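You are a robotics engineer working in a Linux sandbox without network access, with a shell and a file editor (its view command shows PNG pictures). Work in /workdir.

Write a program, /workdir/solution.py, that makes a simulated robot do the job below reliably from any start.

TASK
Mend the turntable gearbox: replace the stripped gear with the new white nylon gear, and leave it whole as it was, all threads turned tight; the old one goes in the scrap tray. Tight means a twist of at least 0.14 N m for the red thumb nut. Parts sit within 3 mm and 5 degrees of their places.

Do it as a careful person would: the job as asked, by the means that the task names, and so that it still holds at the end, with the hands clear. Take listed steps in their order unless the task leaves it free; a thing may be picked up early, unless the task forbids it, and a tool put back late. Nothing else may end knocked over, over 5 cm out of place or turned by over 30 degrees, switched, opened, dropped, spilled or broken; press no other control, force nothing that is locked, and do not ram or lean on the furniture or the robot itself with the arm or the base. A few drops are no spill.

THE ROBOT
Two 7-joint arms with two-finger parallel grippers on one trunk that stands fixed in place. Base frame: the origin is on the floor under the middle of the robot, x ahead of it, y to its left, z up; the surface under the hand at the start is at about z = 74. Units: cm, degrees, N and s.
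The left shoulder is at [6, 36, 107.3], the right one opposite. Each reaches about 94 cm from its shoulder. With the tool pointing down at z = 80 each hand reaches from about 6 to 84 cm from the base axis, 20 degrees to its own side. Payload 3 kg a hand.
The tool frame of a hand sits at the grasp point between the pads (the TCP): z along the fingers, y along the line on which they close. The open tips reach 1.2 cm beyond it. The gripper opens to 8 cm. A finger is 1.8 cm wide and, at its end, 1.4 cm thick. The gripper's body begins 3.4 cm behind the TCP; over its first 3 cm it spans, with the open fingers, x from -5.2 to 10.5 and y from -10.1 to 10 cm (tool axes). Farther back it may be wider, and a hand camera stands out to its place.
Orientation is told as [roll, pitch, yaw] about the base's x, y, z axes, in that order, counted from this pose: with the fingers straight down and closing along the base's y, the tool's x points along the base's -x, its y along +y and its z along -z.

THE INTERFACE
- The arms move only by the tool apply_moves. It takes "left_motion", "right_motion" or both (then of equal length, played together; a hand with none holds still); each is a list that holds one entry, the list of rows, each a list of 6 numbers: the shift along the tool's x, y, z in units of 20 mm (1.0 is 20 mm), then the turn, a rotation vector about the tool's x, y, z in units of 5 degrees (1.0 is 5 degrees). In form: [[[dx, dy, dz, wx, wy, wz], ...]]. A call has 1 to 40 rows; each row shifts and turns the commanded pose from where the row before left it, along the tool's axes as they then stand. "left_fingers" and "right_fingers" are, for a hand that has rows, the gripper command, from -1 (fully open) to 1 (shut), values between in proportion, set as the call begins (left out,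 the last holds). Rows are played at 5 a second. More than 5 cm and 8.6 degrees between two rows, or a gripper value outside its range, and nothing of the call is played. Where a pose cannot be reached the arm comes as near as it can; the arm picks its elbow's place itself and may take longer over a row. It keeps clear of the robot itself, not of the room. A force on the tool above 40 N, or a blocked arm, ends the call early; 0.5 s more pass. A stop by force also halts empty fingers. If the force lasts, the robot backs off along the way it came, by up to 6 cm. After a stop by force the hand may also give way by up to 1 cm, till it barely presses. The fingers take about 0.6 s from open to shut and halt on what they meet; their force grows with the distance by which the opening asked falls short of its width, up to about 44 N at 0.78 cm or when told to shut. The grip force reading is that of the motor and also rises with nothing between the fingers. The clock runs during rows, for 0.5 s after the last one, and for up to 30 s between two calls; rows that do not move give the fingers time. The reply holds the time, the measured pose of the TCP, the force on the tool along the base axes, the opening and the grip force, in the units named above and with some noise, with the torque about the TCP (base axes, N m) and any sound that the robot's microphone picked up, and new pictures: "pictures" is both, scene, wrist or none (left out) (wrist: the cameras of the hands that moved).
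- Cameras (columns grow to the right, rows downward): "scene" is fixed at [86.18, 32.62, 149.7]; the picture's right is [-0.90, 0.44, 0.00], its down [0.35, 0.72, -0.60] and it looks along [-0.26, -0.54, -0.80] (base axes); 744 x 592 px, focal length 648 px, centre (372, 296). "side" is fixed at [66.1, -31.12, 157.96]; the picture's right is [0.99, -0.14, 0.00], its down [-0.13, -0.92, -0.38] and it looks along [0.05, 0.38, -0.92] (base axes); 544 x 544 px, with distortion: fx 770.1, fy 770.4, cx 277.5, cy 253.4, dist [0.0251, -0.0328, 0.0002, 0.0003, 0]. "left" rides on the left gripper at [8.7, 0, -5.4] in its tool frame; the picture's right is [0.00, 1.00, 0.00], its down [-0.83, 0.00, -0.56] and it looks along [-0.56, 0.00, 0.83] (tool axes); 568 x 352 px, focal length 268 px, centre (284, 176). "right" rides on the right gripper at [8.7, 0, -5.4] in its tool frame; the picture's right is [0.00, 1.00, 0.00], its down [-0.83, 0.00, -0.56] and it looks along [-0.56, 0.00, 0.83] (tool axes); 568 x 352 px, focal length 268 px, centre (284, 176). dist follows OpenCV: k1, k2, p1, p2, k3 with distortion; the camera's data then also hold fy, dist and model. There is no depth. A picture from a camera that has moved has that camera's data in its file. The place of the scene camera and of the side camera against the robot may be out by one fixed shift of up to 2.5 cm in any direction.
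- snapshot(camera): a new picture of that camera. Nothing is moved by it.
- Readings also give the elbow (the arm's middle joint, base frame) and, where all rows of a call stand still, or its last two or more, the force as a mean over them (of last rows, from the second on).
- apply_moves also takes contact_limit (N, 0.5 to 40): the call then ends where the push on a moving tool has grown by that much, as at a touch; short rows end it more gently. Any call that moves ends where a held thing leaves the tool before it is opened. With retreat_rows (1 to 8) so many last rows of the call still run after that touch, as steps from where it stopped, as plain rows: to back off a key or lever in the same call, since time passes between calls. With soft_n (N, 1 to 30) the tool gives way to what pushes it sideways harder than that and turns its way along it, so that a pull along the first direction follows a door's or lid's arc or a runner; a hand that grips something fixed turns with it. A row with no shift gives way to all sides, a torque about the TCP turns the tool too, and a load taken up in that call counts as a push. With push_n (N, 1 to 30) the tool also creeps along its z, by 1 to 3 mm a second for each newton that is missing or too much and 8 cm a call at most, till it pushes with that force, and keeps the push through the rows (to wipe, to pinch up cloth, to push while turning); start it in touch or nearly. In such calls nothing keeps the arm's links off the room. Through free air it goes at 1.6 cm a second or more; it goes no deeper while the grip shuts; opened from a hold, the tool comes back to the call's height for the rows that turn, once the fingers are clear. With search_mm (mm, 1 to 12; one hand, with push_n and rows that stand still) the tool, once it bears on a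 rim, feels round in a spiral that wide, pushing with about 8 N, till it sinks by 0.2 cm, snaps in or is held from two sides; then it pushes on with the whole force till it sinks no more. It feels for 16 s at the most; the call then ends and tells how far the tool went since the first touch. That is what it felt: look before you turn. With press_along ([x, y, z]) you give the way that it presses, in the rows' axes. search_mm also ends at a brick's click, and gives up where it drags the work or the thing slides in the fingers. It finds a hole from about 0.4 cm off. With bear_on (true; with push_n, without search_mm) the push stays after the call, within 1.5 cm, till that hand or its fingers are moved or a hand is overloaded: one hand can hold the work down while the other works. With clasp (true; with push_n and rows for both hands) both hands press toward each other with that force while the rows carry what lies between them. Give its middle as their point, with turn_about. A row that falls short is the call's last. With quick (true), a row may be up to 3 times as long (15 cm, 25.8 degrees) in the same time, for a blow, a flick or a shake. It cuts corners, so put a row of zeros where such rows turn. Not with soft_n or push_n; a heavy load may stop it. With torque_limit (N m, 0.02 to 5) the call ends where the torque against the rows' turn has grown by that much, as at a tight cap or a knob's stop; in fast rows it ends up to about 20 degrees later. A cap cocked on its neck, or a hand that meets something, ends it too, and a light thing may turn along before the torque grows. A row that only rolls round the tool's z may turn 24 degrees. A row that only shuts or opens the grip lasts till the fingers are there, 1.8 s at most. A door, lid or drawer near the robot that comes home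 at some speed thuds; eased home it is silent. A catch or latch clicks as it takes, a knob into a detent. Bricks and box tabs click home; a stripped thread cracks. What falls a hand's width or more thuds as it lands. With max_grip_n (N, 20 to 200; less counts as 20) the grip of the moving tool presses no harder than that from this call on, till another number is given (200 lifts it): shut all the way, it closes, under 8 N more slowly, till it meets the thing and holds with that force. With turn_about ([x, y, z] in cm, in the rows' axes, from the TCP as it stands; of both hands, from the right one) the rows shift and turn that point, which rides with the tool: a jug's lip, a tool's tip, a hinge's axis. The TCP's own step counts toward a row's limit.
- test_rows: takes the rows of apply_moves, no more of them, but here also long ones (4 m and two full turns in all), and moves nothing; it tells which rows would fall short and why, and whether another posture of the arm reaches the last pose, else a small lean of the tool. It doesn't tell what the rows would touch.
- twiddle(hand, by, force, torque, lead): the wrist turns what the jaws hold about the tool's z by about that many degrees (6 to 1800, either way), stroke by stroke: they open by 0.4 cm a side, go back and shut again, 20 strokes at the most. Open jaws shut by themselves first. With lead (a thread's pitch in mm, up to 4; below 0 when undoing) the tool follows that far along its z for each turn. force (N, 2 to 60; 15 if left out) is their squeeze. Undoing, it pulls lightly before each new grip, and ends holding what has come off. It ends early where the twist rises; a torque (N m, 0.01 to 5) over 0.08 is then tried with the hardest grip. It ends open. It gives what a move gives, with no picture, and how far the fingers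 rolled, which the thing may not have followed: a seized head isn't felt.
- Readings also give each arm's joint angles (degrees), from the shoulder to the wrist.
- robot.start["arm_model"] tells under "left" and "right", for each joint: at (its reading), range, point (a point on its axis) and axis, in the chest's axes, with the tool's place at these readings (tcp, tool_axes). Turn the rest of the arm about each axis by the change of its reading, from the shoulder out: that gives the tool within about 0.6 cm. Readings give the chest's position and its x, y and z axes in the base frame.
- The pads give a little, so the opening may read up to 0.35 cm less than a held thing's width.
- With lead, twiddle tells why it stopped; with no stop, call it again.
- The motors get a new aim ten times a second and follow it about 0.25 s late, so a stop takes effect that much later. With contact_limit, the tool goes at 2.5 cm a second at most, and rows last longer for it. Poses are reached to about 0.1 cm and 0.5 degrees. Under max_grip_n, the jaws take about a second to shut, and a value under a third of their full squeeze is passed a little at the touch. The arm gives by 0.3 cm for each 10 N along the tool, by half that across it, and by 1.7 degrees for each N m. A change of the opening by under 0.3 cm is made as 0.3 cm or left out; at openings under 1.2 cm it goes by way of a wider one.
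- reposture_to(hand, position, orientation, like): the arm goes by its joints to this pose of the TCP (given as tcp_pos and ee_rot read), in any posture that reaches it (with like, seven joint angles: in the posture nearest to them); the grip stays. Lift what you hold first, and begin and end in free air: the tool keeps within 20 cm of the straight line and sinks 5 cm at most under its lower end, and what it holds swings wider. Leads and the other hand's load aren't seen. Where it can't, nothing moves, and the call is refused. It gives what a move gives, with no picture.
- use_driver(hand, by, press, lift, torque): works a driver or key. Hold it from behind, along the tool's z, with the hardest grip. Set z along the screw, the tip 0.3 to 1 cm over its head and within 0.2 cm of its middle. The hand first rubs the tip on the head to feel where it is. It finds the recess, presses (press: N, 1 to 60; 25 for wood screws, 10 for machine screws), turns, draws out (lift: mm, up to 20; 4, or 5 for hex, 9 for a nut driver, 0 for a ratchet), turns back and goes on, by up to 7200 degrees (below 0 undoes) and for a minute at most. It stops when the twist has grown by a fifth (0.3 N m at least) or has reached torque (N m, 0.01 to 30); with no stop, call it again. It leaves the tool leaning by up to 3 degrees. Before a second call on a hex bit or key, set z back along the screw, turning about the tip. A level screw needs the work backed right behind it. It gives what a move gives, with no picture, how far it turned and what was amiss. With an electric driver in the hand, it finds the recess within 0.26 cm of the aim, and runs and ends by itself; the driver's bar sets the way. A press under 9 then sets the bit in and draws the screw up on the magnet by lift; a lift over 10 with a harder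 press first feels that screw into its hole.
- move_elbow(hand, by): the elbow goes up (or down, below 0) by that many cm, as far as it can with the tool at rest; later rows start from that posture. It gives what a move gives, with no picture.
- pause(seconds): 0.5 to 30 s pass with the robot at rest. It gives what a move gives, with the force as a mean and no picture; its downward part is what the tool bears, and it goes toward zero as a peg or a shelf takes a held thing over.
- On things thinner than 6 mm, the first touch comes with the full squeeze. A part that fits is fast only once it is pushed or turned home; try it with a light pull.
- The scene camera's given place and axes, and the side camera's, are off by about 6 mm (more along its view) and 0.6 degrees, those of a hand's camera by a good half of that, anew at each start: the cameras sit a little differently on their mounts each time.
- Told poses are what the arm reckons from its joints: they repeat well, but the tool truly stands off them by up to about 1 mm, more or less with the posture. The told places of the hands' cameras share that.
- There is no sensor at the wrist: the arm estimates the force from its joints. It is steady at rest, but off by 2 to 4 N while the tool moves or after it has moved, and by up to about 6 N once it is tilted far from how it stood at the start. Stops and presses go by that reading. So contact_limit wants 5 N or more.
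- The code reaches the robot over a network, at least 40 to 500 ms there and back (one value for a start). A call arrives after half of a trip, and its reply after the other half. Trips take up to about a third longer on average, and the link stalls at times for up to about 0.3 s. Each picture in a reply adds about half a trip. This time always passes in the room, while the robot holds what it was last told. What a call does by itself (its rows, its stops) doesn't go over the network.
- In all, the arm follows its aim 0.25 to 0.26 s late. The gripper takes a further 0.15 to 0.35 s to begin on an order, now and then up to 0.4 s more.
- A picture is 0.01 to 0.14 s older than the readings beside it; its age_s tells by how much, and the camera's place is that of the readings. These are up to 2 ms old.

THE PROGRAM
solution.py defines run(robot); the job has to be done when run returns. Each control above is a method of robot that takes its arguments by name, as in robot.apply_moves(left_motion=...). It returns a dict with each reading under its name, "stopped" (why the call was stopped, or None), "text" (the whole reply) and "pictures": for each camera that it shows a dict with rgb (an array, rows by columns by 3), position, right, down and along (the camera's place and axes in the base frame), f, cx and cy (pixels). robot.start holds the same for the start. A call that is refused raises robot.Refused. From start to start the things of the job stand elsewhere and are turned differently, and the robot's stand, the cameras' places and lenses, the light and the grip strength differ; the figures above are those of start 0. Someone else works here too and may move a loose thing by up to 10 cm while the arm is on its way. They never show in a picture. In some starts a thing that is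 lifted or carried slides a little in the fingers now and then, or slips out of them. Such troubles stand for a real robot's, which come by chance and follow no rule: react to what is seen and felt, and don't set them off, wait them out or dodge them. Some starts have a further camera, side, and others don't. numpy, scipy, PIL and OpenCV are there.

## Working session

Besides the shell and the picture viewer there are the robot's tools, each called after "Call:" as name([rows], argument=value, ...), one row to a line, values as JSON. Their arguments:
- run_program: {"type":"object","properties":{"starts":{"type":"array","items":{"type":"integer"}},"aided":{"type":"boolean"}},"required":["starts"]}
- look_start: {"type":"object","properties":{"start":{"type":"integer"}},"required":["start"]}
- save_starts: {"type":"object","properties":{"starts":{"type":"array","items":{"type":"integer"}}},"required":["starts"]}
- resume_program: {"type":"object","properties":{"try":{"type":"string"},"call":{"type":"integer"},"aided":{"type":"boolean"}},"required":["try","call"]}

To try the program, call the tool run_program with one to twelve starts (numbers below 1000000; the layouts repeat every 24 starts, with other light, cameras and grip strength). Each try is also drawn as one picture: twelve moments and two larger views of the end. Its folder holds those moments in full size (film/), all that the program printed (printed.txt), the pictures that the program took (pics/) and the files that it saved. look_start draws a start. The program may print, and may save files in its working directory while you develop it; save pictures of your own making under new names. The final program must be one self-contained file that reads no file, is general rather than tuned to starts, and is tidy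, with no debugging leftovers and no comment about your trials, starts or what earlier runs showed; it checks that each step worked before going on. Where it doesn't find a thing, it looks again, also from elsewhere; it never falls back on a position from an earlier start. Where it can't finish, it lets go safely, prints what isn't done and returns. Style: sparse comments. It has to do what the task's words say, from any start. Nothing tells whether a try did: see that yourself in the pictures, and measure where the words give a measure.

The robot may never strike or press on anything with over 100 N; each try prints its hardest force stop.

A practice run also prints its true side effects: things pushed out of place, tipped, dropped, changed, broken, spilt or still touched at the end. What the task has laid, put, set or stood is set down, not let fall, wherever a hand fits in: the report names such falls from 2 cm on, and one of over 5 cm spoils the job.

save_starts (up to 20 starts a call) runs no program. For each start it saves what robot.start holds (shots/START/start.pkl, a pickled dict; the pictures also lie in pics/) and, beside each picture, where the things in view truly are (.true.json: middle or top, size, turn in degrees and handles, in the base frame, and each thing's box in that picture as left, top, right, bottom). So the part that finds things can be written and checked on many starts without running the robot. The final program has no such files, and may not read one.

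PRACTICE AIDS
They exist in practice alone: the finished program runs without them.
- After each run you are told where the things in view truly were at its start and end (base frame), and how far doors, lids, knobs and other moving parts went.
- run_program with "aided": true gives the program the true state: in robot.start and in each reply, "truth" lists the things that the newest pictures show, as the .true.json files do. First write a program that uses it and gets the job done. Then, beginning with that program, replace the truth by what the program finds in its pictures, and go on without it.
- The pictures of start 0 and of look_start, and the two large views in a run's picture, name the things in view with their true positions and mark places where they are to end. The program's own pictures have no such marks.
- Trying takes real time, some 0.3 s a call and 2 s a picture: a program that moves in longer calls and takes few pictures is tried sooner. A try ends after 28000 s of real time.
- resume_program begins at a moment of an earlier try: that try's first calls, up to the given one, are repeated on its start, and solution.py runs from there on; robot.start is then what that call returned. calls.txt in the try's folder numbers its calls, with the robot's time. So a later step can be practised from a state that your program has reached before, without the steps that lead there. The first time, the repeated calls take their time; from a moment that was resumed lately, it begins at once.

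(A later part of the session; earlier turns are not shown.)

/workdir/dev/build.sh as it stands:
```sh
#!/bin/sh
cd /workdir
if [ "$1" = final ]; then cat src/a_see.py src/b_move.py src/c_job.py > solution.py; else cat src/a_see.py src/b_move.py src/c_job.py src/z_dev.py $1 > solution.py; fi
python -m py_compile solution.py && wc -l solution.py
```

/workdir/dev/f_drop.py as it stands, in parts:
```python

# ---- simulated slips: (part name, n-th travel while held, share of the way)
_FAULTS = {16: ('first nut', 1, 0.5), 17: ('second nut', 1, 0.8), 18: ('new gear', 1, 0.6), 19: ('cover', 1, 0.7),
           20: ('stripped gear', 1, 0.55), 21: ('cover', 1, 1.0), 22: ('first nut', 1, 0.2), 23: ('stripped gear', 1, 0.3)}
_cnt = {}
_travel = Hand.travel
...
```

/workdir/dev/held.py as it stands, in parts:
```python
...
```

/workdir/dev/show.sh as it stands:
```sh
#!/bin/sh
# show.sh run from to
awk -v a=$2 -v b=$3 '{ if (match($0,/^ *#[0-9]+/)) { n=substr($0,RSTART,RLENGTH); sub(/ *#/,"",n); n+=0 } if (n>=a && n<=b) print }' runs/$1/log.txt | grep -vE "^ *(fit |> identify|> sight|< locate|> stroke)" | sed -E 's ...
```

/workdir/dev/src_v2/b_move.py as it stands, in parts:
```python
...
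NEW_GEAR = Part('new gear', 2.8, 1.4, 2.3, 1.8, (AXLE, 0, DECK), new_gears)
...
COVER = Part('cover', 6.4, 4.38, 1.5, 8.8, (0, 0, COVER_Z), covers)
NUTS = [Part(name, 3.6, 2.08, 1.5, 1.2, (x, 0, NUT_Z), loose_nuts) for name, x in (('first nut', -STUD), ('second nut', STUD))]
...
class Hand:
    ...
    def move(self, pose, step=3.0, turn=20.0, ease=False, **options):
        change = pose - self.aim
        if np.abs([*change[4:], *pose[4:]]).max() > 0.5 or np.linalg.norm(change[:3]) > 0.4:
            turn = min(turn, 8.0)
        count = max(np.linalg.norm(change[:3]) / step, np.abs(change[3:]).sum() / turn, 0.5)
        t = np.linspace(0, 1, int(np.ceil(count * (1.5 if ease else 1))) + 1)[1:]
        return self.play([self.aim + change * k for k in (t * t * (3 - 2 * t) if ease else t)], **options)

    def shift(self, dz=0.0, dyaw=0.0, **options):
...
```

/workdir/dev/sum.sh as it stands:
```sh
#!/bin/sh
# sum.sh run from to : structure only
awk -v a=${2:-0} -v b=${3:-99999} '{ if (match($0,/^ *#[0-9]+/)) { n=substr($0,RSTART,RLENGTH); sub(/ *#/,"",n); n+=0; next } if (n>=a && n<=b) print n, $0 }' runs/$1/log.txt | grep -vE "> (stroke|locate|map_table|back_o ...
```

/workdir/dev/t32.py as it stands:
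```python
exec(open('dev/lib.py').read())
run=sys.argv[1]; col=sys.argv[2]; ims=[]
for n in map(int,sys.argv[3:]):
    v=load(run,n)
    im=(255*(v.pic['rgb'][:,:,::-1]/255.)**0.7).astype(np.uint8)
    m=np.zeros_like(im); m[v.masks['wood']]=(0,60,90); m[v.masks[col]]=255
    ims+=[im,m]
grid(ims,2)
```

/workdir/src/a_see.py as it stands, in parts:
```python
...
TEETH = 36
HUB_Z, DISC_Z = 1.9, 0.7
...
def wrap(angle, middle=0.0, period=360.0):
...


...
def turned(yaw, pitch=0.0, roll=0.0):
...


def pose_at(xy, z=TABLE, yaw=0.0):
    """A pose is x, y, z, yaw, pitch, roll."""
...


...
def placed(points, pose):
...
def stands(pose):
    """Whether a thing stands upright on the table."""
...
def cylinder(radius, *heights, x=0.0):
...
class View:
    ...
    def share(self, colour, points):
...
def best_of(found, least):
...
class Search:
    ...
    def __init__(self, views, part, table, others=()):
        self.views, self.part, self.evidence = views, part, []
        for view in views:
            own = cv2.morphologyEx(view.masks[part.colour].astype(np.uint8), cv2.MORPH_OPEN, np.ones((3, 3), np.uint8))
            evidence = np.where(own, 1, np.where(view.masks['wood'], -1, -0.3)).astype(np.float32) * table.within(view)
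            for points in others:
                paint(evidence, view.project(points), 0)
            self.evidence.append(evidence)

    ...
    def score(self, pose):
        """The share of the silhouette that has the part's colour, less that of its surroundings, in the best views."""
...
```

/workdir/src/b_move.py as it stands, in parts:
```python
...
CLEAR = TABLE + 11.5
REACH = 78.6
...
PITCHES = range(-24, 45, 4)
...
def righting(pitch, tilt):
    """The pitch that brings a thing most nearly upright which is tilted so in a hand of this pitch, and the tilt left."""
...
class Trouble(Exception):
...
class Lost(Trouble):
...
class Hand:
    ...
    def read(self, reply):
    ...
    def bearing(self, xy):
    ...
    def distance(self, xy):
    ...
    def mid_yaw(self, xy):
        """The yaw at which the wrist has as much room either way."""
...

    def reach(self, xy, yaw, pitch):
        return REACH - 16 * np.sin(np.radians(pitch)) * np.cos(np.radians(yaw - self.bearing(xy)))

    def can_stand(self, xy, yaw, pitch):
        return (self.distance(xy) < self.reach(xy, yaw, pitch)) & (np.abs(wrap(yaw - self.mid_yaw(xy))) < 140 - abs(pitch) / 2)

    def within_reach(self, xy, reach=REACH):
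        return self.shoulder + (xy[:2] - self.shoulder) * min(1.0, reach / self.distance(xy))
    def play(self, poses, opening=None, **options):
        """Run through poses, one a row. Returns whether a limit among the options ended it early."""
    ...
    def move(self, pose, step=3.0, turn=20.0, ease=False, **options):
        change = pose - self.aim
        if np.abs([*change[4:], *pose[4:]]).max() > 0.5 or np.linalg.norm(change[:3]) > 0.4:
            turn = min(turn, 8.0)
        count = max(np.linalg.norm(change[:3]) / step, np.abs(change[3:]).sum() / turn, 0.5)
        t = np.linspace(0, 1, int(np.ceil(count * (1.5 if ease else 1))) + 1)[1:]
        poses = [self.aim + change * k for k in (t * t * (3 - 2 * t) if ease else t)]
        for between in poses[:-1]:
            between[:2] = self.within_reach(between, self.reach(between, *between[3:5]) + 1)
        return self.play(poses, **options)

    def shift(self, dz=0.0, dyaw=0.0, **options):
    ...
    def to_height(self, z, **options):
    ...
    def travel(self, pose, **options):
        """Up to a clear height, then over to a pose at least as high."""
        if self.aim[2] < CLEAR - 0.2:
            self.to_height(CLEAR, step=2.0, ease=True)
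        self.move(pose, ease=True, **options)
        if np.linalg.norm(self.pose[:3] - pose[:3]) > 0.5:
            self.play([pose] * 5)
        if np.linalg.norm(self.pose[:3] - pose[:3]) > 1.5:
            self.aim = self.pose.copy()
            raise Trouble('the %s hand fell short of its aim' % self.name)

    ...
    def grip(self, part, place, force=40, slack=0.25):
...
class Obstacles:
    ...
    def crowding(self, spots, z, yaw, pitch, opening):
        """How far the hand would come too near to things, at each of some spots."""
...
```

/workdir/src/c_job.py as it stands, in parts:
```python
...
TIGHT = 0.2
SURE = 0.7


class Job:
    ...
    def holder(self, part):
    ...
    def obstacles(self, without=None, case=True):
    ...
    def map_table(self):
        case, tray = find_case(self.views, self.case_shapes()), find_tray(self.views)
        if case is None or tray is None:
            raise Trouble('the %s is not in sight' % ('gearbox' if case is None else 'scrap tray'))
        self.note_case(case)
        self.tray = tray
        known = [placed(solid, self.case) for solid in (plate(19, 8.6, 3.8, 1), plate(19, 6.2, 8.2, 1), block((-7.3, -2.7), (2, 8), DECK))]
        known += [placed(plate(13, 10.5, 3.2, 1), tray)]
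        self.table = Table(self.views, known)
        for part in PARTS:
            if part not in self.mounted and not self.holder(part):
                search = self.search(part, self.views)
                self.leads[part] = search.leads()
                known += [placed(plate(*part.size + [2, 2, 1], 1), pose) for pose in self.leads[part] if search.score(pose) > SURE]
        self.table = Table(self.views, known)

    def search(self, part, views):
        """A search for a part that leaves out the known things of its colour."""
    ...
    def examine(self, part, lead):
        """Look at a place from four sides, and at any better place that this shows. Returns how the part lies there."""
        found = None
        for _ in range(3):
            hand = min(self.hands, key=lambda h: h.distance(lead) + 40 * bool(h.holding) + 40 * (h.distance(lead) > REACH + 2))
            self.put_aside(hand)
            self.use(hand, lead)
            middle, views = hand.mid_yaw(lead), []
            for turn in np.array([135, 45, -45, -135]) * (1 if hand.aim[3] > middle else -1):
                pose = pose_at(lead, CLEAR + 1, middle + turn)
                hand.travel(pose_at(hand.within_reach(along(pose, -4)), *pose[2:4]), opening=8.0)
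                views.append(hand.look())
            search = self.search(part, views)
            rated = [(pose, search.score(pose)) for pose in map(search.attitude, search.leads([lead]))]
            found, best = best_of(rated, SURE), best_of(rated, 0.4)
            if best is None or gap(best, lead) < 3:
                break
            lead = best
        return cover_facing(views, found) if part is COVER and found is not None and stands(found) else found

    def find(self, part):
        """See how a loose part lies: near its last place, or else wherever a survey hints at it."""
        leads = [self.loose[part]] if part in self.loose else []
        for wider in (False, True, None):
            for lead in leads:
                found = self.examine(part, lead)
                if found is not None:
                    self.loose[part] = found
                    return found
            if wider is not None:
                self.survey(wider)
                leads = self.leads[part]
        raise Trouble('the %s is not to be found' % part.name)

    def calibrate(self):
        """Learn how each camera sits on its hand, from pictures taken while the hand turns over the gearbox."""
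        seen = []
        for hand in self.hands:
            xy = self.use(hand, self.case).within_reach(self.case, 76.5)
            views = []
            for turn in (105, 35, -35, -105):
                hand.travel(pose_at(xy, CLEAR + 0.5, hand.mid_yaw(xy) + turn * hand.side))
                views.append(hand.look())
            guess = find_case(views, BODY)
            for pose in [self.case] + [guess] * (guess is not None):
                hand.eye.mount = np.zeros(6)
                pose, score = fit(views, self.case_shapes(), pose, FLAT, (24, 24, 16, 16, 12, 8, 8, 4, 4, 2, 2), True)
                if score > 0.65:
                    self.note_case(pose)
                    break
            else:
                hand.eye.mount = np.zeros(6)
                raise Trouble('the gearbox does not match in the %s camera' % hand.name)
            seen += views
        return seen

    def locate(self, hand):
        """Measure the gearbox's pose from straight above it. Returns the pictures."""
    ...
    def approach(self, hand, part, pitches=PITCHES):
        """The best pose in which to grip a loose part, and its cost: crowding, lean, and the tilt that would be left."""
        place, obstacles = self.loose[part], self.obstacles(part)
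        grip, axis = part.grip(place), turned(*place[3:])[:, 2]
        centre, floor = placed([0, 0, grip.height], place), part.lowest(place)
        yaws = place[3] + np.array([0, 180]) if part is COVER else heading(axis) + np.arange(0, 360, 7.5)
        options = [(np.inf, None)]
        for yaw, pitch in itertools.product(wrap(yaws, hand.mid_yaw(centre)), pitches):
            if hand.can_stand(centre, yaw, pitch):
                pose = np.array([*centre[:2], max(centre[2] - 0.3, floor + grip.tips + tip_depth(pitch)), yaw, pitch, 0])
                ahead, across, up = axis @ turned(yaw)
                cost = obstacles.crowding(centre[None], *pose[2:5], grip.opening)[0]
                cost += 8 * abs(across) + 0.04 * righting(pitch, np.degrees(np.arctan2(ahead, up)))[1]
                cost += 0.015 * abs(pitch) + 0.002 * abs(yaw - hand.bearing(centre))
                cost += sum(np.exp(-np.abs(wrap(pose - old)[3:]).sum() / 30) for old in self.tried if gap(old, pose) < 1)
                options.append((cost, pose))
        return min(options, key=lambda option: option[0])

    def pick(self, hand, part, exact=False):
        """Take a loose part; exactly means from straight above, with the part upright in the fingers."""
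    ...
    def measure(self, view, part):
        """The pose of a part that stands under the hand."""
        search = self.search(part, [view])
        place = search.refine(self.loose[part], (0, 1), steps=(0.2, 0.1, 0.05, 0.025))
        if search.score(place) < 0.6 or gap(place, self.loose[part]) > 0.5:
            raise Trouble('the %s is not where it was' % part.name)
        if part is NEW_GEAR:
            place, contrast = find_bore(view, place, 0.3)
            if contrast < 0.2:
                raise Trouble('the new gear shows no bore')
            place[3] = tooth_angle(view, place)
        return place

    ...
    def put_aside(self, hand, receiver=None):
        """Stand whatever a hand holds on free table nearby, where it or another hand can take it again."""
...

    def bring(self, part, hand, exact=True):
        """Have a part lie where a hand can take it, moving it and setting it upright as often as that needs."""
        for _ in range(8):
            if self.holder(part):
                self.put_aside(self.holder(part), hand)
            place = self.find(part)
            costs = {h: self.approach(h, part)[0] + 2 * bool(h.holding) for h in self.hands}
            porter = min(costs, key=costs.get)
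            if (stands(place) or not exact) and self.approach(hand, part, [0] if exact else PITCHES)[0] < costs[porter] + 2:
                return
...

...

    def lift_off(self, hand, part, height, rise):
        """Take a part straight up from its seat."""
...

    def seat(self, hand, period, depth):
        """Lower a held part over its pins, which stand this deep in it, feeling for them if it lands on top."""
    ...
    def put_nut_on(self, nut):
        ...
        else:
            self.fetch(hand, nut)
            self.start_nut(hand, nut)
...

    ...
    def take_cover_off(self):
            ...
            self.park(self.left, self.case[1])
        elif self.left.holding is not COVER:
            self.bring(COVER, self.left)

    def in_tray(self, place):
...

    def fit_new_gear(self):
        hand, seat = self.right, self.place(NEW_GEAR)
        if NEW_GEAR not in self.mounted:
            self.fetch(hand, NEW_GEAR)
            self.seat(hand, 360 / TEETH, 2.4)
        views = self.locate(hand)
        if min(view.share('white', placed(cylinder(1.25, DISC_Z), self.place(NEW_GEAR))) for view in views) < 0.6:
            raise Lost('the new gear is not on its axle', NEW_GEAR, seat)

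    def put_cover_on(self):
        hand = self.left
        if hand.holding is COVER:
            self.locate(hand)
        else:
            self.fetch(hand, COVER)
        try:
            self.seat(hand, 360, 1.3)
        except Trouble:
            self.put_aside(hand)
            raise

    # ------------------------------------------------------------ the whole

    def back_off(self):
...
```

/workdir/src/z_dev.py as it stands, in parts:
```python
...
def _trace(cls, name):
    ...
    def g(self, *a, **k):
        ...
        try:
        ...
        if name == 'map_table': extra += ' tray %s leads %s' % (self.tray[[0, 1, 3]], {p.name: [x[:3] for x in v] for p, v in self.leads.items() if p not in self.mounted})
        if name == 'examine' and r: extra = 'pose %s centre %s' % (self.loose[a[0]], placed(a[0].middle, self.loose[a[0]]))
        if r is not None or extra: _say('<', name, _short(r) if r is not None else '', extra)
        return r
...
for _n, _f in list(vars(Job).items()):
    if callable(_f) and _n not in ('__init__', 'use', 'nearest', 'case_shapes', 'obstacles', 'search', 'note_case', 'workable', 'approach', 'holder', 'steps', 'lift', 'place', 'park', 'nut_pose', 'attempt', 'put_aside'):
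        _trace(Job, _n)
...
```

View /workdir/v/m.png

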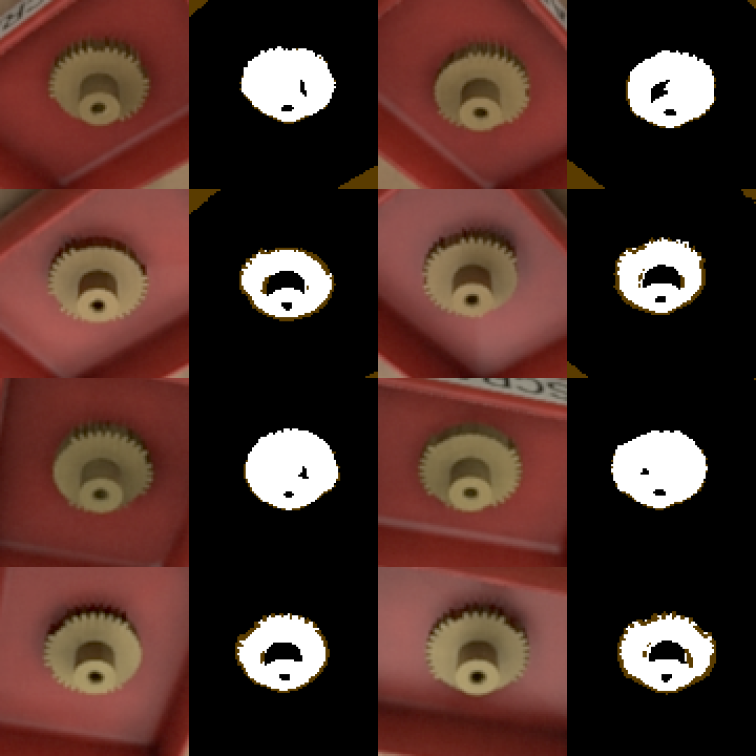

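```bash
cd /workdir; python - <<'E'
s=open('src/a_see.py').read()
s=s.replace("""        self.views, self.part, self.evidence = views, part, []
""","""        self.views, self.part, self.evidence = views, part, []
        self.sure = 0.75 if part.colour == 'white' else 0.58
""")
open('src/a_see.py','w').write(s)
s=open('src/c_job.py').read()
s=s.replace("SURE = 0.7\n","").replace("search.score(pose) > SURE","search.score(pose) > search.sure").replace("best_of(rated, SURE)","best_of(rated, search.sure)")
s=s.replace("if search.score(place) < 0.6 or","if search.score(place) < search.sure or")
open('src/c_job.py','w').write(s)
E
dev/show.sh 031_start0 283 292 170; dev/sum.sh 031_start0 292 360 | grep -v " fit \|score" | cut -c1-130; grep -c . runs/031_start0/log.txt; tail -1 runs/031_start0/log.txt
```

```text
#283 PIC 51 left 
#284 527 l [75.46, 6.91, 86.66] [0.0, -0.2, 70.1] F 1.0 0.8 0.3 w 8.0 0.1 
#286 PIC 52 left 
score [76.81 10.69 74. 94.61 0. 0. ] 0.85
score [ 64.03 -2.81 76. 167.84 180. 0. ] 0.69
score [ 69.39 23.95 78.7 187.64 25.21 5.95] 0.63
< examine True pose [76.81 10.69 74. 94.61 0. 0. ] centre [76.81 10.69 75. ]
< find [76.81 10.69 74. 94.61 0. 0. ] 
approach left 18 0.86 [ 76.81 10.69 76.46 -120. 44. 0. ]
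approach right 18 9.65 [ 76.81 10.69 76.48 172.5 32. 0. ]
approach right 1 inf None
> pick left new gear
approach left 18 0.86 [ 76.81 10.69 76.46 -120. 44. 0. ]
#287 534 l [75.79, 8.32, 86.28] [0.2, 15.8, 0.8] F -0.6 -0.6 -0.4 w 2.75 0.1 fingers=0.30 
#288 536 l [75.29, 8.41, 86.26] [1.5, 16.4, -1.6] F -0.4 -0.2 -0.3 w 2.75 0.0 fingers=0.30 
#289 537 l [75.3, 8.4, 86.21] [1.5, 16.4, -1.7] F -0.7 -0.5 -0.1 w 2.75 0.1 
TROUBLE pick the left hand fell short of its aim
> back_off
> bring new gear right
> find new gear
> examine new gear [76.81 10.69 74. 94.61 0. 0. ]
#290 541 l [75.4, 7.03, 86.44] [-0.1, 0.3, 70.1] F -0.3 0.7 0.3 w 2.75 0.0 
#292 PIC 53 left 
301 < examine True pose [ 76.78 10.74 74. 147.44 0. 0. ] centre [76.78 10.74 75. ]
301 approach left 18 1.83 [ 76.78 10.74 76.47 -120. 40. 0. ]
301 approach right 18 9.85 [ 76.78 10.74 76.48 172.5 32. 0. ]
301 approach right 1 inf None
301 > pick left new gear
301 approach left 18 1.83 [ 76.78 10.74 76.47 -120. 40. 0. ]
305 TROUBLE pick the new gear has been moved
306 > bring new gear right
306 > find new gear
306 > examine new gear [ 76.78 10.74 74. 147.44 0. 0. ]
330 < examine True pose [69.28 9.55 74. 82.12 0. 0. ] centre [69.28 9.55 75. ]
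330 approach left 18 0.24 [69.28 9.55 76.26 67.5 4. 0. ]
330 approach right 18 0.08 [69.28 9.55 76.2 75. 0. 0. ]
330 approach right 1 0.08 [69.28 9.55 76.2 75. 0. 0. ]
330 > take_cover_off
330 > lift_off left cover 0.00 2.00
336 < locate [view,view] case [70.03 -6.33 3.01]
345 > scrap_old_gear
348 > lift_off right stripped gear 2.20 3.20
354 < locate [view,view] case [70.22 -6.4 3.44]
842
END sim 1323 real 1185 calls 694 pics 115 troubles 2
```

```bash
cd /workdir; python - <<'E'
s=open('src/b_move.py').read()
s=s.replace("""        poses = [self.aim + change * k for k in (t * t * (3 - 2 * t) if ease else t)]
        for between in poses[:-1]:
            between[:2] = self.within_reach(between, self.reach(between, *between[3:5]) + 1)
        return self.play(poses, **options)
""","""        return self.play([self.aim + change * k for k in (t * t * (3 - 2 * t) if ease else t)], **options)
""")
s=s.replace("""        \"\"\"Up to a clear height, then over to a pose at least as high.\"\"\"
        if self.aim[2] < CLEAR - 0.2:
            self.to_height(CLEAR, step=2.0, ease=True)
""","""        \"\"\"Up to a clear height, then over to a pose at least as high; the hand leans only at the ends of its way.\"\"\"
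        if self.aim[2] < CLEAR - 0.2:
            self.to_height(CLEAR, step=2.0, ease=True)
        for end in (self.aim, pose):
            if abs(end[4]) > 3:
                self.move(pose_at(self.within_reach(end), *end[2:4]), ease=True)
""")
s=s.replace("""    def reach(self, xy, yaw, pitch):
        return REACH - 16 * np.sin(np.radians(pitch)) * np.cos(np.radians(yaw - self.bearing(xy)))

    def can_stand(self, xy, yaw, pitch):
        return (self.distance(xy) < self.reach(xy, yaw, pitch)) & (np.abs(wrap(yaw - self.mid_yaw(xy))) < 140 - abs(pitch) / 2)
""","""    def can_stand(self, xy, yaw, pitch):
        reach = REACH - 16 * np.sin(np.radians(pitch)) * np.cos(np.radians(yaw - self.bearing(xy)))
        return (self.distance(xy) < reach) & (np.abs(wrap(yaw - self.mid_yaw(xy))) < 140 - abs(pitch) / 2)
""")
open('src/b_move.py','w').write(s)

s=open('src/c_job.py').read()
s=s.replace("""                if found is not None:
                    self.loose[part] = found
                    return found
""","""                if found is not None:
                    return self.note(part, found)
""")
s=s.replace("""    def calibrate(self):""","""    def note(self, part, place):
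        self.loose[part] = place
        if part not in NUTS and np.abs(place - self.place(part))[:3].max() < 0.35 and turned(*place[3:])[2, 2] > 0.995:
            self.mounted.add(part)
            del self.loose[part]
            raise Trouble('the %s has dropped onto its seat' % part.name)
        return place

    def calibrate(self):""")
s=s.replace("""                ahead, across, up = axis @ turned(yaw)
                cost = obstacles.crowding(centre[None], *pose[2:5], grip.opening)[0]
                cost += 8 * abs(across) + 0.04 * righting(pitch, np.degrees(np.arctan2(ahead, up)))[1]
""","""                ahead, across, up = axis @ turned(yaw)
                tilt = np.degrees(np.arctan2(ahead, up))
                cost = obstacles.crowding(centre[None], *pose[2:5], grip.opening)[0]
                cost += 8 * abs(across) + 0.04 * righting(pitch, tilt)[1] + (part is COVER) * max(abs(tilt - pitch) - 10, 0)
""")
old=s[s.index("    def bring(self, part, hand, exact=True):"):s.index("    def lift_off(")]
new='''    def bring(self, part, *hands, exact=True):
        """Move a part and set it upright till one of these hands can take it. Returns that hand."""
        for _ in range(8):
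            if holder := self.holder(part):
                self.put_aside(holder, holder if holder in hands else hands[0])
            place = self.find(part)
            costs = {hand: self.approach(hand, part)[0] + 2 * bool(hand.holding) for hand in self.hands}
            porter = min(costs, key=costs.get)
            for hand in sorted(hands, key=costs.get):
                if (stands(place) or not exact) and self.approach(hand, part, [0] if exact else PITCHES)[0] < costs[porter] + 2:
                    return hand
            self.put_aside(porter)
            self.pick(porter, part)
        raise Trouble('the %s cannot be set ready' % part.name)

    def fetch(self, part, *hands):
        """Take a loose part afresh, with the gearbox's pose newly measured. Returns the hand that has it."""
        hand = self.bring(part, *hands)
        self.put_aside(hand)
        self.locate(hand)
        self.pick(hand, part, exact=True)
        return hand

'''
s=s.replace(old,new)
s=s.replace("self.fetch(hand, nut)","self.fetch(nut, hand)")
old=s[s.index("    def fit_new_gear(self):"):s.index("    # ------------------------------------------------------------ the whole")]
new='''    def fit_new_gear(self):
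        if NEW_GEAR not in self.mounted:
            hand = self.fetch(NEW_GEAR, self.right)
            self.seat(hand, 360 / TEETH, 2.4)
            views, place = self.locate(hand), self.place(NEW_GEAR)
            if min(view.share('white', placed(cylinder(1.25, DISC_Z), place)) for view in views) < 0.6:
                raise Lost('the new gear is not on its axle', NEW_GEAR, place)

    def put_cover_on(self):
        if COVER in self.mounted:
            return
        hand = self.holder(COVER)
        if hand:
            self.locate(hand)
        else:
            hand = self.fetch(COVER, *self.hands)
        try:
            self.seat(hand, 360, 1.3)
        except Trouble:
            self.put_aside(hand)
            raise

'''
s=s.replace(old,new)
s=s.replace("""        elif self.left.holding is not COVER:
            self.bring(COVER, self.left)
""","""        elif self.left.holding is not COVER:
            self.bring(COVER, *self.hands)
""")
open('src/c_job.py','w').write(s)
s=open('src/z_dev.py').read()
s=s.replace("        if name == 'examine' and r: extra = 'pose %s centre %s' % (self.loose[a[0]], placed(a[0].middle, self.loose[a[0]]))\n","        if name == 'examine' and r is not None: extra = 'centre %s' % placed(a[0].middle, r)\n")
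s=s.replace("'note_case',","'note_case', 'note',")
open('src/z_dev.py','w').write(s)
E
dev/build.sh dev/f_drop.py; python dev/lint.py | head
```

```text
1541 solution.py
undefined set()
no attr set()
unused set()
```

```bash
cd /workdir; python - <<'E'
s=open('dev/f_drop.py').read()
a=s.index("_FAULTS = {"); b=s.index("_cnt = {}")
s=s[:a]+"""_FAULTS = {12: ('first nut', 2, 0.9), 13: ('new gear', 1, 0.6), 14: ('new gear', 1, 0.95), 15: ('cover', 1, 0.1),
           16: ('first nut', 1, 0.5), 17: ('second nut', 1, 0.8), 18: ('stripped gear', 1, 0.1), 19: ('cover', 1, 0.7),
           20: ('stripped gear', 1, 0.55), 21: ('cover', 1, 1.0), 22: ('second nut', 2, 0.5), 23: ('stripped gear', 1, 0.3)}
"""+s[b:]
open('dev/f_drop.py','w').write(s)
E
dev/build.sh dev/f_drop.py
```

```text
1542 solution.py
```

Call:
run_program(starts=[12,14,15,16,18,21], aided=true)

```text
start 12: the program ran to its end; ended at 2287 s after 1113 calls; force stops 0; side effects: none; picture: runs/032_start12/film.png
truly, at the start (base frame, cm): gearbox case middle [76.1, 5.8, 77.4], turned 18.0 degrees; brass gear middle [73.8, 3.1, 78.4], turned 18.0 degrees; white nylon gear middle [73.8, 19.2, 75.0], turned -24.0 degrees; black gear middle [80.1, 5.2, 78.4], turned 18.0 degrees; gearbox cover middle [76.6, 4.1, 79.8], turned 18.0 degrees; red thumb nut middle [69.8, 1.8, 80.9], turned 18.0 degrees; red thumb nut middle [83.5, 6.3, 80.9], turned 18.0 degrees; stripped gear middle [76.9, 4.2, 78.4], turned 18.0 degrees; scrap tray top [74.3, -9.6, 74.4], turned -95.0 degrees; orange t-shirt middle [76.5, -26.5, 76.6], its own corners (two of the hem, then the upper outer ends) [[77.9, -16.6, 74.2], [70.8, -31.6, 74.2], [73.5, -32.6, 75.6], [82.7, -21.9, 74.1]], the middle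 of its top edge [74.1, -38.8, 74.8], 20% lying open; scrap tray middle [74.3, -9.6, 75.4], turned -95.0 degrees; blue t-shirt middle [74.5, 38.4, 76.6], its own corners (two of the hem, then the upper outer ends) [[65.7, 43.1, 74.2], [77.3, 31.3, 74.2], [79.2, 33.5, 75.6], [72.3, 45.8, 74.1]], the middle of its top edge [85.2, 32.0, 74.8], 20% lying open; rack jaw middle [88.5, 17.5, 76.5], turned 165.0 degrees
truly, at the end (base frame, cm): gearbox case middle [76.1, 5.8, 77.4], turned 18.0 degrees; brass gear middle [73.8, 3.2, 78.4], turned 18.0 degrees; white nylon gear middle [76.9, 4.2, 78.4], turned -62.0 degrees; black gear middle [80.1, 5.3, 78.4], turned 18.0 degrees; gearbox cover middle [76.6, 4.1, 79.8], turned 18.0 degrees; red thumb nut middle [69.8, 1.8, 80.9], turned 178.0 degrees; red thumb nut middle [83.5, 6.4, 80.9], turned 3.0 degrees; stripped gear middle [74.3, -9.7, 75.4], turned -44.0 degrees; scrap tray top [74.3, -9.6, 74.4], turned -95.0 degrees; blue t-shirt middle [74.5, 38.4, 76.6], its own corners (two of the hem, then the upper outer ends) [[65.7, 43.1, 74.2], [77.3, 31.3, 74.2], [79.2, 33.5, 75.6], [72.3, 45.8, 74.1]], the middle of its top edge [85.2, 32.0, 74.8], 20% lying open; orange t-shirt middle [76.5, -26.5, 76.6], its own corners (two of the hem, then the upper outer ends) [[77.9, -16.6, 74.2], [70.8, -31.6, 74.2], [73.5, -32.6, 75.6], [82.7, -21.9, 74.1]], the middle of its top edge [74.1, -38.8, 74.8], 20% lying open; folded teal t-shirt middle [73.4, 63.1, 77.1], turned -89.0 degrees; folded teal t-shirt middle [73.7, 62.3, 75.0], turned -91.0 degrees
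T#394 locate: the right hand fell short of its aim
T#502 start_nut: the first nut slipped out of the left hand
T#776 pick: the left hand missed the first nut

start 14: the program ran to its end; ended at 1276 s after 658 calls; force stops 0; side effects: none; picture: runs/032_start14/film.png
truly, at the start (base frame, cm): gearbox case middle [66.9, 1.6, 77.4], turned -11.0 degrees; brass gear middle [63.6, 0.4, 78.4], turned -11.0 degrees; white nylon gear middle [78.4, 14.4, 75.0], turned -32.0 degrees; black gear middle [70.2, -0.9, 78.4], turned -11.0 degrees; gearbox cover middle [66.6, -0.2, 79.8], turned -11.0 degrees; red thumb nut middle [59.5, 1.2, 80.9], turned -11.0 degrees; red thumb nut middle [73.6, -1.5, 80.9], turned -11.0 degrees; stripped gear middle [66.9, -0.2, 78.4], turned -11.0 degrees; scrap tray top [72.1, -15.2, 74.4], turned -95.0 degrees; orange t-shirt middle [76.5, -31.5, 76.6], its own corners (two of the hem, then the upper outer ends) [[77.9, -21.6, 74.2], [70.8, -36.6, 74.2], [73.5, -37.6, 75.6], [82.7, -26.9, 74.1]], the middle of its top edge [74.1, -43.8, 74.8], 20% lying open; scrap tray middle [72.1, -15.2, 75.4], turned -95.0 degrees; blue t-shirt middle [74.5, 33.4, 76.6], its own corners (two of the hem, then the upper outer ends) [[65.7, 38.1, 74.2], [77.3, 26.3, 74.2], [79.2, 28.5, 75.6], [72.3, 40.8, 74.1]], the middle of its top edge [85.2, 27.0, 74.8], 20% lying open; rack jaw middle [88.5, 12.5, 76.5], turned 165.0 degrees
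truly, at the end (base frame, cm): gearbox case middle [66.9, 1.4, 77.4], turned -12.0 degrees; brass gear middle [63.6, 0.3, 78.4], turned -12.0 degrees; white nylon gear middle [66.8, -0.4, 78.4], turned -121.0 degrees; black gear middle [70.1, -1.1, 78.4], turned -12.0 degrees; gearbox cover middle [66.5, -0.4, 79.8], turned -12.0 degrees; red thumb nut middle [59.5, 1.1, 80.9], turned -165.0 degrees; red thumb nut middle [73.6, -1.9, 80.9], turned -91.0 degrees; stripped gear middle [71.8, -15.2, 75.4], turned -45.0 degrees; scrap tray top [72.1, -15.2, 74.4], turned -95.0 degrees; blue t-shirt middle [74.5, 33.4, 76.6], its own corners (two of the hem, then the upper outer ends) [[65.7, 38.1, 74.2], [77.3, 26.3, 74.2], [79.2, 28.5, 75.6], [72.3, 40.8, 74.1]], the middle of its top edge [85.2, 27.0, 74.8], 20% lying open; orange t-shirt middle [76.5, -31.5, 76.6], its own corners (two of the hem, then the upper outer ends) [[77.9, -21.6, 74.2], [70.8, -36.6, 74.2], [73.5, -37.6, 75.6], [82.7, -26.9, 74.1]], the middle of its top edge [74.1, -43.8, 74.8], 20% lying open; scrap tray middle [72.1, -15.2, 75.4], turned -95.0 degrees
T#274 set_down: the new gear slipped out of the left hand

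start 15: the program ran to its end; ended at 795 s after 400 calls; force stops 0; side effects: none; picture: runs/032_start15/film.png
truly, at the start (base frame, cm): gearbox case middle [68.2, 3.3, 77.4], turned -8.0 degrees; brass gear middle [65.0, 2.0, 78.4], turned -8.0 degrees; white nylon gear middle [73.8, 17.3, 75.0], turned -25.0 degrees; black gear middle [71.6, 1.0, 78.4], turned -8.0 degrees; gearbox cover middle [68.0, 1.6, 79.8], turned -8.0 degrees; red thumb nut middle [60.8, 2.6, 80.9], turned -8.0 degrees; red thumb nut middle [75.1, 0.5, 80.9], turned -8.0 degrees; stripped gear middle [68.3, 1.5, 78.4], turned -8.0 degrees; scrap tray top [71.3, -13.5, 74.4], turned -92.0 degrees; blue t-shirt middle [74.5, 33.4, 76.6], its own corners (two of the hem, then the upper outer ends) [[65.7, 38.1, 74.2], [77.3, 26.3, 74.2], [79.2, 28.5, 75.6], [72.3, 40.8, 74.1]], the middle of its top edge [85.2, 27.0, 74.8], 20% lying open; scrap tray middle [71.3, -13.5, 75.4], turned -92.0 degrees; rack jaw middle [88.5, 12.5, 76.5], turned 165.0 degrees; orange t-shirt middle [76.5, -31.5, 76.6], its own corners (two of the hem, then the upper outer ends) [[77.9, -21.6, 74.2], [70.8, -36.6, 74.2], [73.5, -37.6, 75.6], [82.7, -26.9, 74.1]], the middle of its top edge [74.1, -43.8, 74.8], 20% lying open; folded teal t-shirt middle [73.4, 58.1, 77.1], turned -89.0 degrees; folded teal t-shirt middle [73.7, 57.3, 75.0], turned -91.0 degrees
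truly, at the end (base frame, cm): gearbox case middle [68.1, 3.5, 77.4], turned -9.0 degrees; brass gear middle [64.9, 2.2, 78.4], turned -9.0 degrees; white nylon gear middle [60.4, 17.3, 75.0], turned -55.0 degrees; black gear middle [71.5, 1.1, 78.4], turned -9.0 degrees; gearbox cover middle [67.6, 6.6, 77.5], turned 6.0 degrees; red thumb nut middle [62.4, -12.2, 74.8], turned -8.0 degrees; red thumb nut middle [73.5, 9.7, 74.8], turned 76.0 degrees; stripped gear middle [68.2, 1.7, 78.4], turned -10.0 degrees; scrap tray top [71.3, -13.5, 74.4], turned -92.0 degrees; blue t-shirt middle [74.5, 33.4, 76.6], its own corners (two of the hem, then the upper outer ends) [[65.7, 38.1, 74.2], [77.3, 26.3, 74.2], [79.2, 28.5, 75.6], [72.3, 40.8, 74.1]], the middle of its top edge [85.2, 27.0, 74.8], 20% lying open; orange t-shirt middle [76.5, -31.5, 76.6], its own corners (two of the hem, then the upper outer ends) [[77.9, -21.6, 74.2], [70.8, -36.6, 74.2], [73.5, -37.6, 75.6], [82.7, -26.9, 74.1]], the middle of its top edge [74.1, -43.8, 74.8], 20% lying open; scrap tray middle [71.3, -13.5, 75.4], turned -92.0 degrees; folded teal t-shirt middle [73.4, 58.1, 77.1], turned -89.0 degrees; folded teal t-shirt middle [73.7, 57.3, 75.0], turned -91.0 degrees
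T#309 take_cover_off: the cover slipped out of the left hand
T#326 pick: the right hand met something on its way down
T#344 pick: the left hand met something on its way down
T#362 pick: the right hand met something on its way down
Stopped because the right hand met something on its way down. Not done: take the cover off, put the stripped gear in the tray, fit the new gear, put the cover on, put the first nut on tight, put the second nut on tight, put the gearbox back in its place.

start 16: the program ran to its end; ended at 1084 s after 593 calls; force stops 0; side effects: drive nut on the floor; picture: runs/032_start16/film.png
truly, at the start (base frame, cm): gearbox case middle [77.0, 1.0, 77.4], turned 1.0 degrees; brass gear middle [74.0, -0.9, 78.4], turned 1.0 degrees; white nylon gear middle [79.5, 18.7, 75.0], turned 2.0 degrees; black gear middle [80.7, -0.8, 78.4], turned 1.0 degrees; gearbox cover middle [77.0, -0.8, 79.8], turned 1.0 degrees; red thumb nut middle [69.8, -1.0, 80.9], turned 1.0 degrees; red thumb nut middle [84.2, -0.7, 80.9], turned 1.0 degrees; stripped gear middle [77.3, -0.8, 78.4], turned 1.0 degrees; scrap tray top [68.5, -14.5, 74.4], turned -104.0 degrees; orange t-shirt middle [76.5, -31.5, 76.6], its own corners (two of the hem, then the upper outer ends) [[77.9, -21.6, 74.2], [70.8, -36.6, 74.2], [73.5, -37.6, 75.6], [82.7, -26.9, 74.1]], the middle of its top edge [74.1, -43.8, 74.8], 20% lying open; scrap tray middle [68.5, -14.5, 75.4], turned -104.0 degrees; blue t-shirt middle [74.5, 33.4, 76.6], its own corners (two of the hem, then the upper outer ends) [[65.7, 38.1, 74.2], [77.3, 26.3, 74.2], [79.2, 28.5, 75.6], [72.3, 40.8, 74.1]], the middle of its top edge [85.2, 27.0, 74.8], 20% lying open
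truly, at the end (base frame, cm): gearbox case middle [68.4, -0.1, 77.4], turned 2.0 degrees; brass gear middle [65.5, -2.1, 78.4], turned 2.0 degrees; white nylon gear middle [79.5, 18.7, 75.0], turned 2.0 degrees; black gear middle [72.1, -1.8, 78.4], turned 2.0 degrees; gearbox cover middle [68.5, -1.9, 79.8], turned 2.0 degrees; red thumb nut middle [36.4, -4.7, 0.8], turned -161.0 degrees; red thumb nut middle [75.7, -1.7, 80.9], turned 2.0 degrees; stripped gear middle [68.7, -2.0, 78.4], turned 2.0 degrees; scrap tray top [68.5, -14.5, 74.4], turned -104.0 degrees; blue t-shirt middle [74.5, 33.4, 76.6], its own corners (two of the hem, then the upper outer ends) [[65.7, 38.1, 74.2], [77.3, 26.3, 74.2], [79.2, 28.5, 75.6], [72.3, 40.8, 74.1]], the middle of its top edge [85.2, 27.0, 74.8], 20% lying open; orange t-shirt middle [76.5, -31.5, 76.6], its own corners (two of the hem, then the upper outer ends) [[77.9, -21.6, 74.2], [70.8, -36.6, 74.2], [73.5, -37.6, 75.6], [82.7, -26.9, 74.1]], the middle of its top edge [74.1, -43.8, 74.8], 20% lying open; scrap tray middle [68.5, -14.5, 75.4], turned -104.0 degrees; folded teal t-shirt middle [73.4, 58.1, 77.1], turned -89.0 degrees; folded teal t-shirt middle [73.7, 57.3, 75.0], turned -91.0 degrees
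T#182 set_down: the first nut slipped out of the right hand
T#264 find: the first nut is not to be found
T#346 find: the first nut is not to be found
T#428 find: the first nut is not to be found
Stopped because the first nut is not to be found. Not done: take the first nut off, take the second nut off, fetch the new gear, take the cover off, put the stripped gear in the tray, fit the new gear, put the cover on, put the first nut on tight, put the second nut on tight, put the gearbox back in its place.

start 18: the program ran to its end; ended at 1454 s after 696 calls; force stops 0; side effects: none; picture: runs/032_start18/film.png
truly, at the start (base frame, cm): gearbox case middle [67.0, -4.8, 77.4], turned -5.0 degrees; brass gear middle [63.8, -6.3, 78.4], turned -5.0 degrees; white nylon gear middle [74.1, 14.4, 75.0], turned 2.0 degrees; black gear middle [70.5, -6.9, 78.4], turned -5.0 degrees; gearbox cover middle [66.8, -6.6, 79.8], turned -5.0 degrees; red thumb nut middle [59.7, -6.0, 80.9], turned -5.0 degrees; red thumb nut middle [74.0, -7.2, 80.9], turned -5.0 degrees; stripped gear middle [67.1, -6.6, 78.4], turned -5.0 degrees; scrap tray top [71.7, -20.4, 74.4], turned -95.0 degrees; scrap tray middle [71.7, -20.4, 75.4], turned -95.0 degrees; orange t-shirt middle [76.5, -36.5, 76.6], its own corners (two of the hem, then the upper outer ends) [[77.9, -26.6, 74.2], [70.8, -41.6, 74.2], [73.5, -42.6, 75.6], [82.7, -31.9, 74.1]], the middle of its top edge [74.1, -48.8, 74.8], 20% lying open; blue t-shirt middle [74.5, 28.4, 76.6], its own corners (two of the hem, then the upper outer ends) [[65.7, 33.1, 74.2], [77.3, 21.3, 74.2], [79.2, 23.5, 75.6], [72.3, 35.8, 74.1]], the middle of its top edge [85.2, 22.0, 74.8], 20% lying open
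truly, at the end (base frame, cm): gearbox case middle [67.1, -4.9, 77.4], turned -5.0 degrees; brass gear middle [64.0, -6.4, 78.4], turned -5.0 degrees; white nylon gear middle [67.3, -6.7, 78.4], turned -45.0 degrees; black gear middle [70.6, -7.0, 78.4], turned -5.0 degrees; gearbox cover middle [66.9, -6.7, 79.8], turned -5.0 degrees; red thumb nut middle [59.8, -6.1, 80.9], turned 67.0 degrees; red thumb nut middle [74.1, -7.3, 80.9], turned -23.0 degrees; stripped gear middle [71.9, -20.7, 75.6], turned -67.0 degrees; scrap tray top [71.8, -20.3, 74.4], turned -95.0 degrees; blue t-shirt middle [74.5, 28.4, 76.6], its own corners (two of the hem, then the upper outer ends) [[65.7, 33.1, 74.2], [77.3, 21.3, 74.2], [79.2, 23.5, 75.6], [72.3, 35.8, 74.1]], the middle of its top edge [85.2, 22.0, 74.8], 20% lying open; orange t-shirt middle [76.5, -36.5, 76.6], its own corners (two of the hem, then the upper outer ends) [[77.9, -26.6, 74.2], [70.8, -41.6, 74.2], [73.5, -42.6, 75.6], [82.7, -31.9, 74.1]], the middle of its top edge [74.1, -48.8, 74.8], 20% lying open; scrap tray middle [71.8, -20.3, 75.4], turned -95.0 degrees; folded teal t-shirt middle [73.4, 53.1, 77.1], turned -89.0 degrees; folded teal t-shirt middle [73.7, 52.3, 75.0], turned -91.0 degrees
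T#324 set_down: the stripped gear slipped out of the right hand

start 21: the program ran to its end; ended at 1166 s after 617 calls; force stops 0; side effects: none; picture: runs/032_start21/film.png
truly, at the start (base frame, cm): gearbox case middle [66.1, 0.9, 77.4], turned 21.0 degrees; brass gear middle [63.9, -1.8, 78.4], turned 21.0 degrees; white nylon gear middle [73.5, 14.5, 75.0], turned -22.0 degrees; black gear middle [70.2, 0.5, 78.4], turned 21.0 degrees; gearbox cover middle [66.7, -0.8, 79.8], turned 21.0 degrees; red thumb nut middle [59.9, -3.3, 80.9], turned 21.0 degrees; red thumb nut middle [73.4, 1.7, 80.9], turned 21.0 degrees; stripped gear middle [67.0, -0.7, 78.4], turned 21.0 degrees; scrap tray top [68.2, -17.2, 74.4], turned -72.0 degrees; scrap tray middle [68.2, -17.2, 75.4], turned -72.0 degrees; blue t-shirt middle [74.5, 33.4, 76.6], its own corners (two of the hem, then the upper outer ends) [[65.7, 38.1, 74.2], [77.3, 26.3, 74.2], [79.2, 28.5, 75.6], [72.3, 40.8, 74.1]], the middle of its top edge [85.2, 27.0, 74.8], 20% lying open; orange t-shirt middle [76.5, -31.5, 76.6], its own corners (two of the hem, then the upper outer ends) [[77.9, -21.6, 74.2], [70.8, -36.6, 74.2], [73.5, -37.6, 75.6], [82.7, -26.9, 74.1]], the middle of its top edge [74.1, -43.8, 74.8], 20% lying open; folded teal t-shirt middle [73.4, 58.1, 77.1], turned -89.0 degrees; folded teal t-shirt middle [73.7, 57.3, 75.0], turned -91.0 degrees; rack jaw middle [88.5, 12.5, 76.5], turned 165.0 degrees
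truly, at the end (base frame, cm): gearbox case middle [66.0, 1.0, 77.4], turned 22.0 degrees; brass gear middle [63.8, -1.8, 78.4], turned 21.0 degrees; white nylon gear middle [66.9, -0.6, 78.4], turned 62.0 degrees; black gear middle [70.1, 0.7, 78.4], turned 22.0 degrees; gearbox cover middle [66.7, -0.7, 79.8], turned 21.0 degrees; red thumb nut middle [60.0, -3.4, 80.9], turned -8.0 degrees; red thumb nut middle [73.3, 2.0, 80.9], turned -6.0 degrees; stripped gear middle [68.1, -17.1, 75.4], turned -75.0 degrees; scrap tray top [68.2, -17.2, 74.4], turned -72.0 degrees; blue t-shirt middle [74.5, 33.4, 76.6], its own corners (two of the hem, then the upper outer ends) [[65.7, 38.1, 74.2], [77.3, 26.3, 74.2], [79.2, 28.5, 75.6], [72.3, 40.8, 74.1]], the middle of its top edge [85.2, 27.0, 74.8], 20% lying open; scrap tray middle [68.2, -17.2, 75.4], turned -72.0 degrees; orange t-shirt middle [76.5, -31.5, 76.6], its own corners (two of the hem, then the upper outer ends) [[77.9, -21.6, 74.2], [70.8, -36.6, 74.2], [73.5, -37.6, 75.6], [82.7, -26.9, 74.1]], the middle of its top edge [74.1, -43.8, 74.8], 20% lying open; folded teal t-shirt middle [73.4, 58.1, 77.1], turned -89.0 degrees; folded teal t-shirt middle [73.7, 57.3, 75.0], turned -91.0 degrees
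```

```bash
cd /workdir; python dev/held.py 032; dev/show.sh 032_start15 321 327 170 | cut -c1-150; dev/show.sh 032_start12 388 396 150; python dev/t32.py 032_start15 veiled 62 63 | head; grep -n "PIC" runs/032_start15/log.txt | awk '{print $2,$4,$5}' | sed -n 55,70p | tr '\n' ';'
```

```text
12 #307 nylon [0.2, -0.0, -1.4] t0; #447 gearb [0.1, -0.0, 0.4] t0; #450 gearb [0.1, -0.0, 0.3] t1; #454 gearb [0.1, -0.1, 0.4] t1; #544 thumb [-0.4, 0.0, -0.8] t112; #581 thumb [-0.2, -0.0, -0.4] t132; #618 thumb [-0.3, -0.0, -0.8] t180; #656 thumb [-0.4, -0.1, -0.8] t176; #696 thumb [0.8, 0.0, -0.7] t112; #736 thumb [0.2, 0.0, -0.5] t90; #809 thumb [0.4, -0.1, -0.6] t97; #850 thumb [0.5, -0.2, -0.6] t44; #886 thumb [0.2, 0.1, -0.7] t22
14 #443 gearb [-0.0, 0.0, 0.3] t0; #446 gearb [-0.1, 0.0, 0.3] t0; #450 gearb [-0.0, -0.0, 0.3] t0
15 #271 nylon [0.7, -0.1, -1.2] t0
16 
18 #264 nylon [0.8, 0.1, -1.3] t1; #381 strip [0.5, 0.0, -0.5] t126; #462 gearb [0.2, 0.0, 0.3] t1; #465 gearb [0.1, -0.1, 0.3] t1; #469 gearb [0.1, -0.1, 0.4] t1
21 #397 gearb [0.2, 0.1, -0.2] t1; #400 gearb [0.1, -0.0, -0.2] t1; #404 gearb [0.2, -0.0, -0.2] t1
#321 PIC 52 left 
score [ 67.54 6.45 77.11 5.15 7.94 -15.91] 0.89
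< examine [ 67.54 6.45 77.11 5.15 7.94 -15.91] centre [67.57 6.54 77.4 ]
< find [ 67.54 6.45 77.11 5.15 7.94 -15.91] 
approach left 18 41.25 [67.57 6.54 77.1 5.15 0. 0. ]
approach right 18 41.25 [67.57 6.54 77.1 5.15 0. 0. ]
> pick right cover
approach right 18 41.25 [67.57 6.54 77.1 5.15 0. 0. ]
#322 624 l [47.93, 33.92, 98.1] [0.0, 0.0, -19.8] F -0.1 -3.9 -0.6 w 7.94 0.0 
#323 630 r [67.38, 6.55, 85.39] [-0.2, 0.0, 5.5] F -0.8 -1.0 1.7 w 6.4 0.1 fingers=-0.60 
#324 633 r [67.45, 6.59, 80.6] [-0.2, -0.1, 5.4] F 0.2 -0.3 1.4 w 6.4 0.1 contact_limit=10.00 STOP 13 contact
#325 634 r [67.46, 6.6, 80.6] [-0.2, 0.0, 5.4] F 0.4 -0.1 0.6 w 6.4 0.2 contact_limit=10.00 STOP 3 contact
#326 636 r [67.48, 6.6, 80.59] [-0.3, -0.1, 5.4] F 1.4 -0.5 0.6 w 6.4 0.2 contact_limit=10.00 STOP 3 contact
TROUBLE pick the right hand met something on its way down
> back_off
#327 638 r [67.42, 6.56, 85.5] [-0.1, -0.1, 5.5] F -0.1 -2.4 -0.6 w 6.4 0.1 
> take_cover_off
> bring cover left right
> find cover
> examine cover [ 67.54 6.45 77.11 5.15 7.94 -15.91]
#389 PIC 71 right 
#390 763 r [57.45, 18.89, 86.41] [-0.3, 0.0, -39.6] F 0.5 1.7 -0.1 w 8.0 0.1 fingers=-1.00 
#392 PIC 72 right 
score [ 60.17 16.22 74. 138.12 0. 0. ] 0.98
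< examine [ 60.17 16.22 74. 138.12 0. 0. ] centre [60.17 16.22 75. ]
< find [ 60.17 16.22 74. 138.12 0. 0. ] 
approach left 18 0.00 [ 60.17 16.22 76.2 -22.5 0. 0. ]
approach right 18 0.00 [60.17 16.22 76.2 45. 0. 0. ]
approach right 1 0.00 [60.17 16.22 76.2 45. 0. 0. ]
< bring right 
> locate right
#393 772 r [72.65, 6.41, 85.88] [0.2, 0.2, 114.3] F -1.7 0.3 1.2 w 8.0 0.1 
#394 774 r [72.64, 6.41, 85.89] [0.2, 0.2, 114.3] F -1.7 0.0 1.2 w 8.0 0.1 
TROUBLE locate the right hand fell short of its aim
> back_off
> fit_new_gear
> fetch new gear right
> bring new gear right
> find new gear
> examine new gear [ 60.17 16.22 74. 138.12 0. 0. ]
#395 779 r [62.55, 18.53, 86.6] [-0.1, 0.3, -135.8] F 0.1 0.0 0.7 w 8.0 0.0 fingers=-1.00 
#337 55 left;#340 56 left;#348 57 left;#351 58 left;#354 59 left;#357 60 left;#367 61 left;#370 62 left;#373 63 left;#376 64 left;#384 65 left;#387 66 left;#390 67 left;#393 68 left;
```

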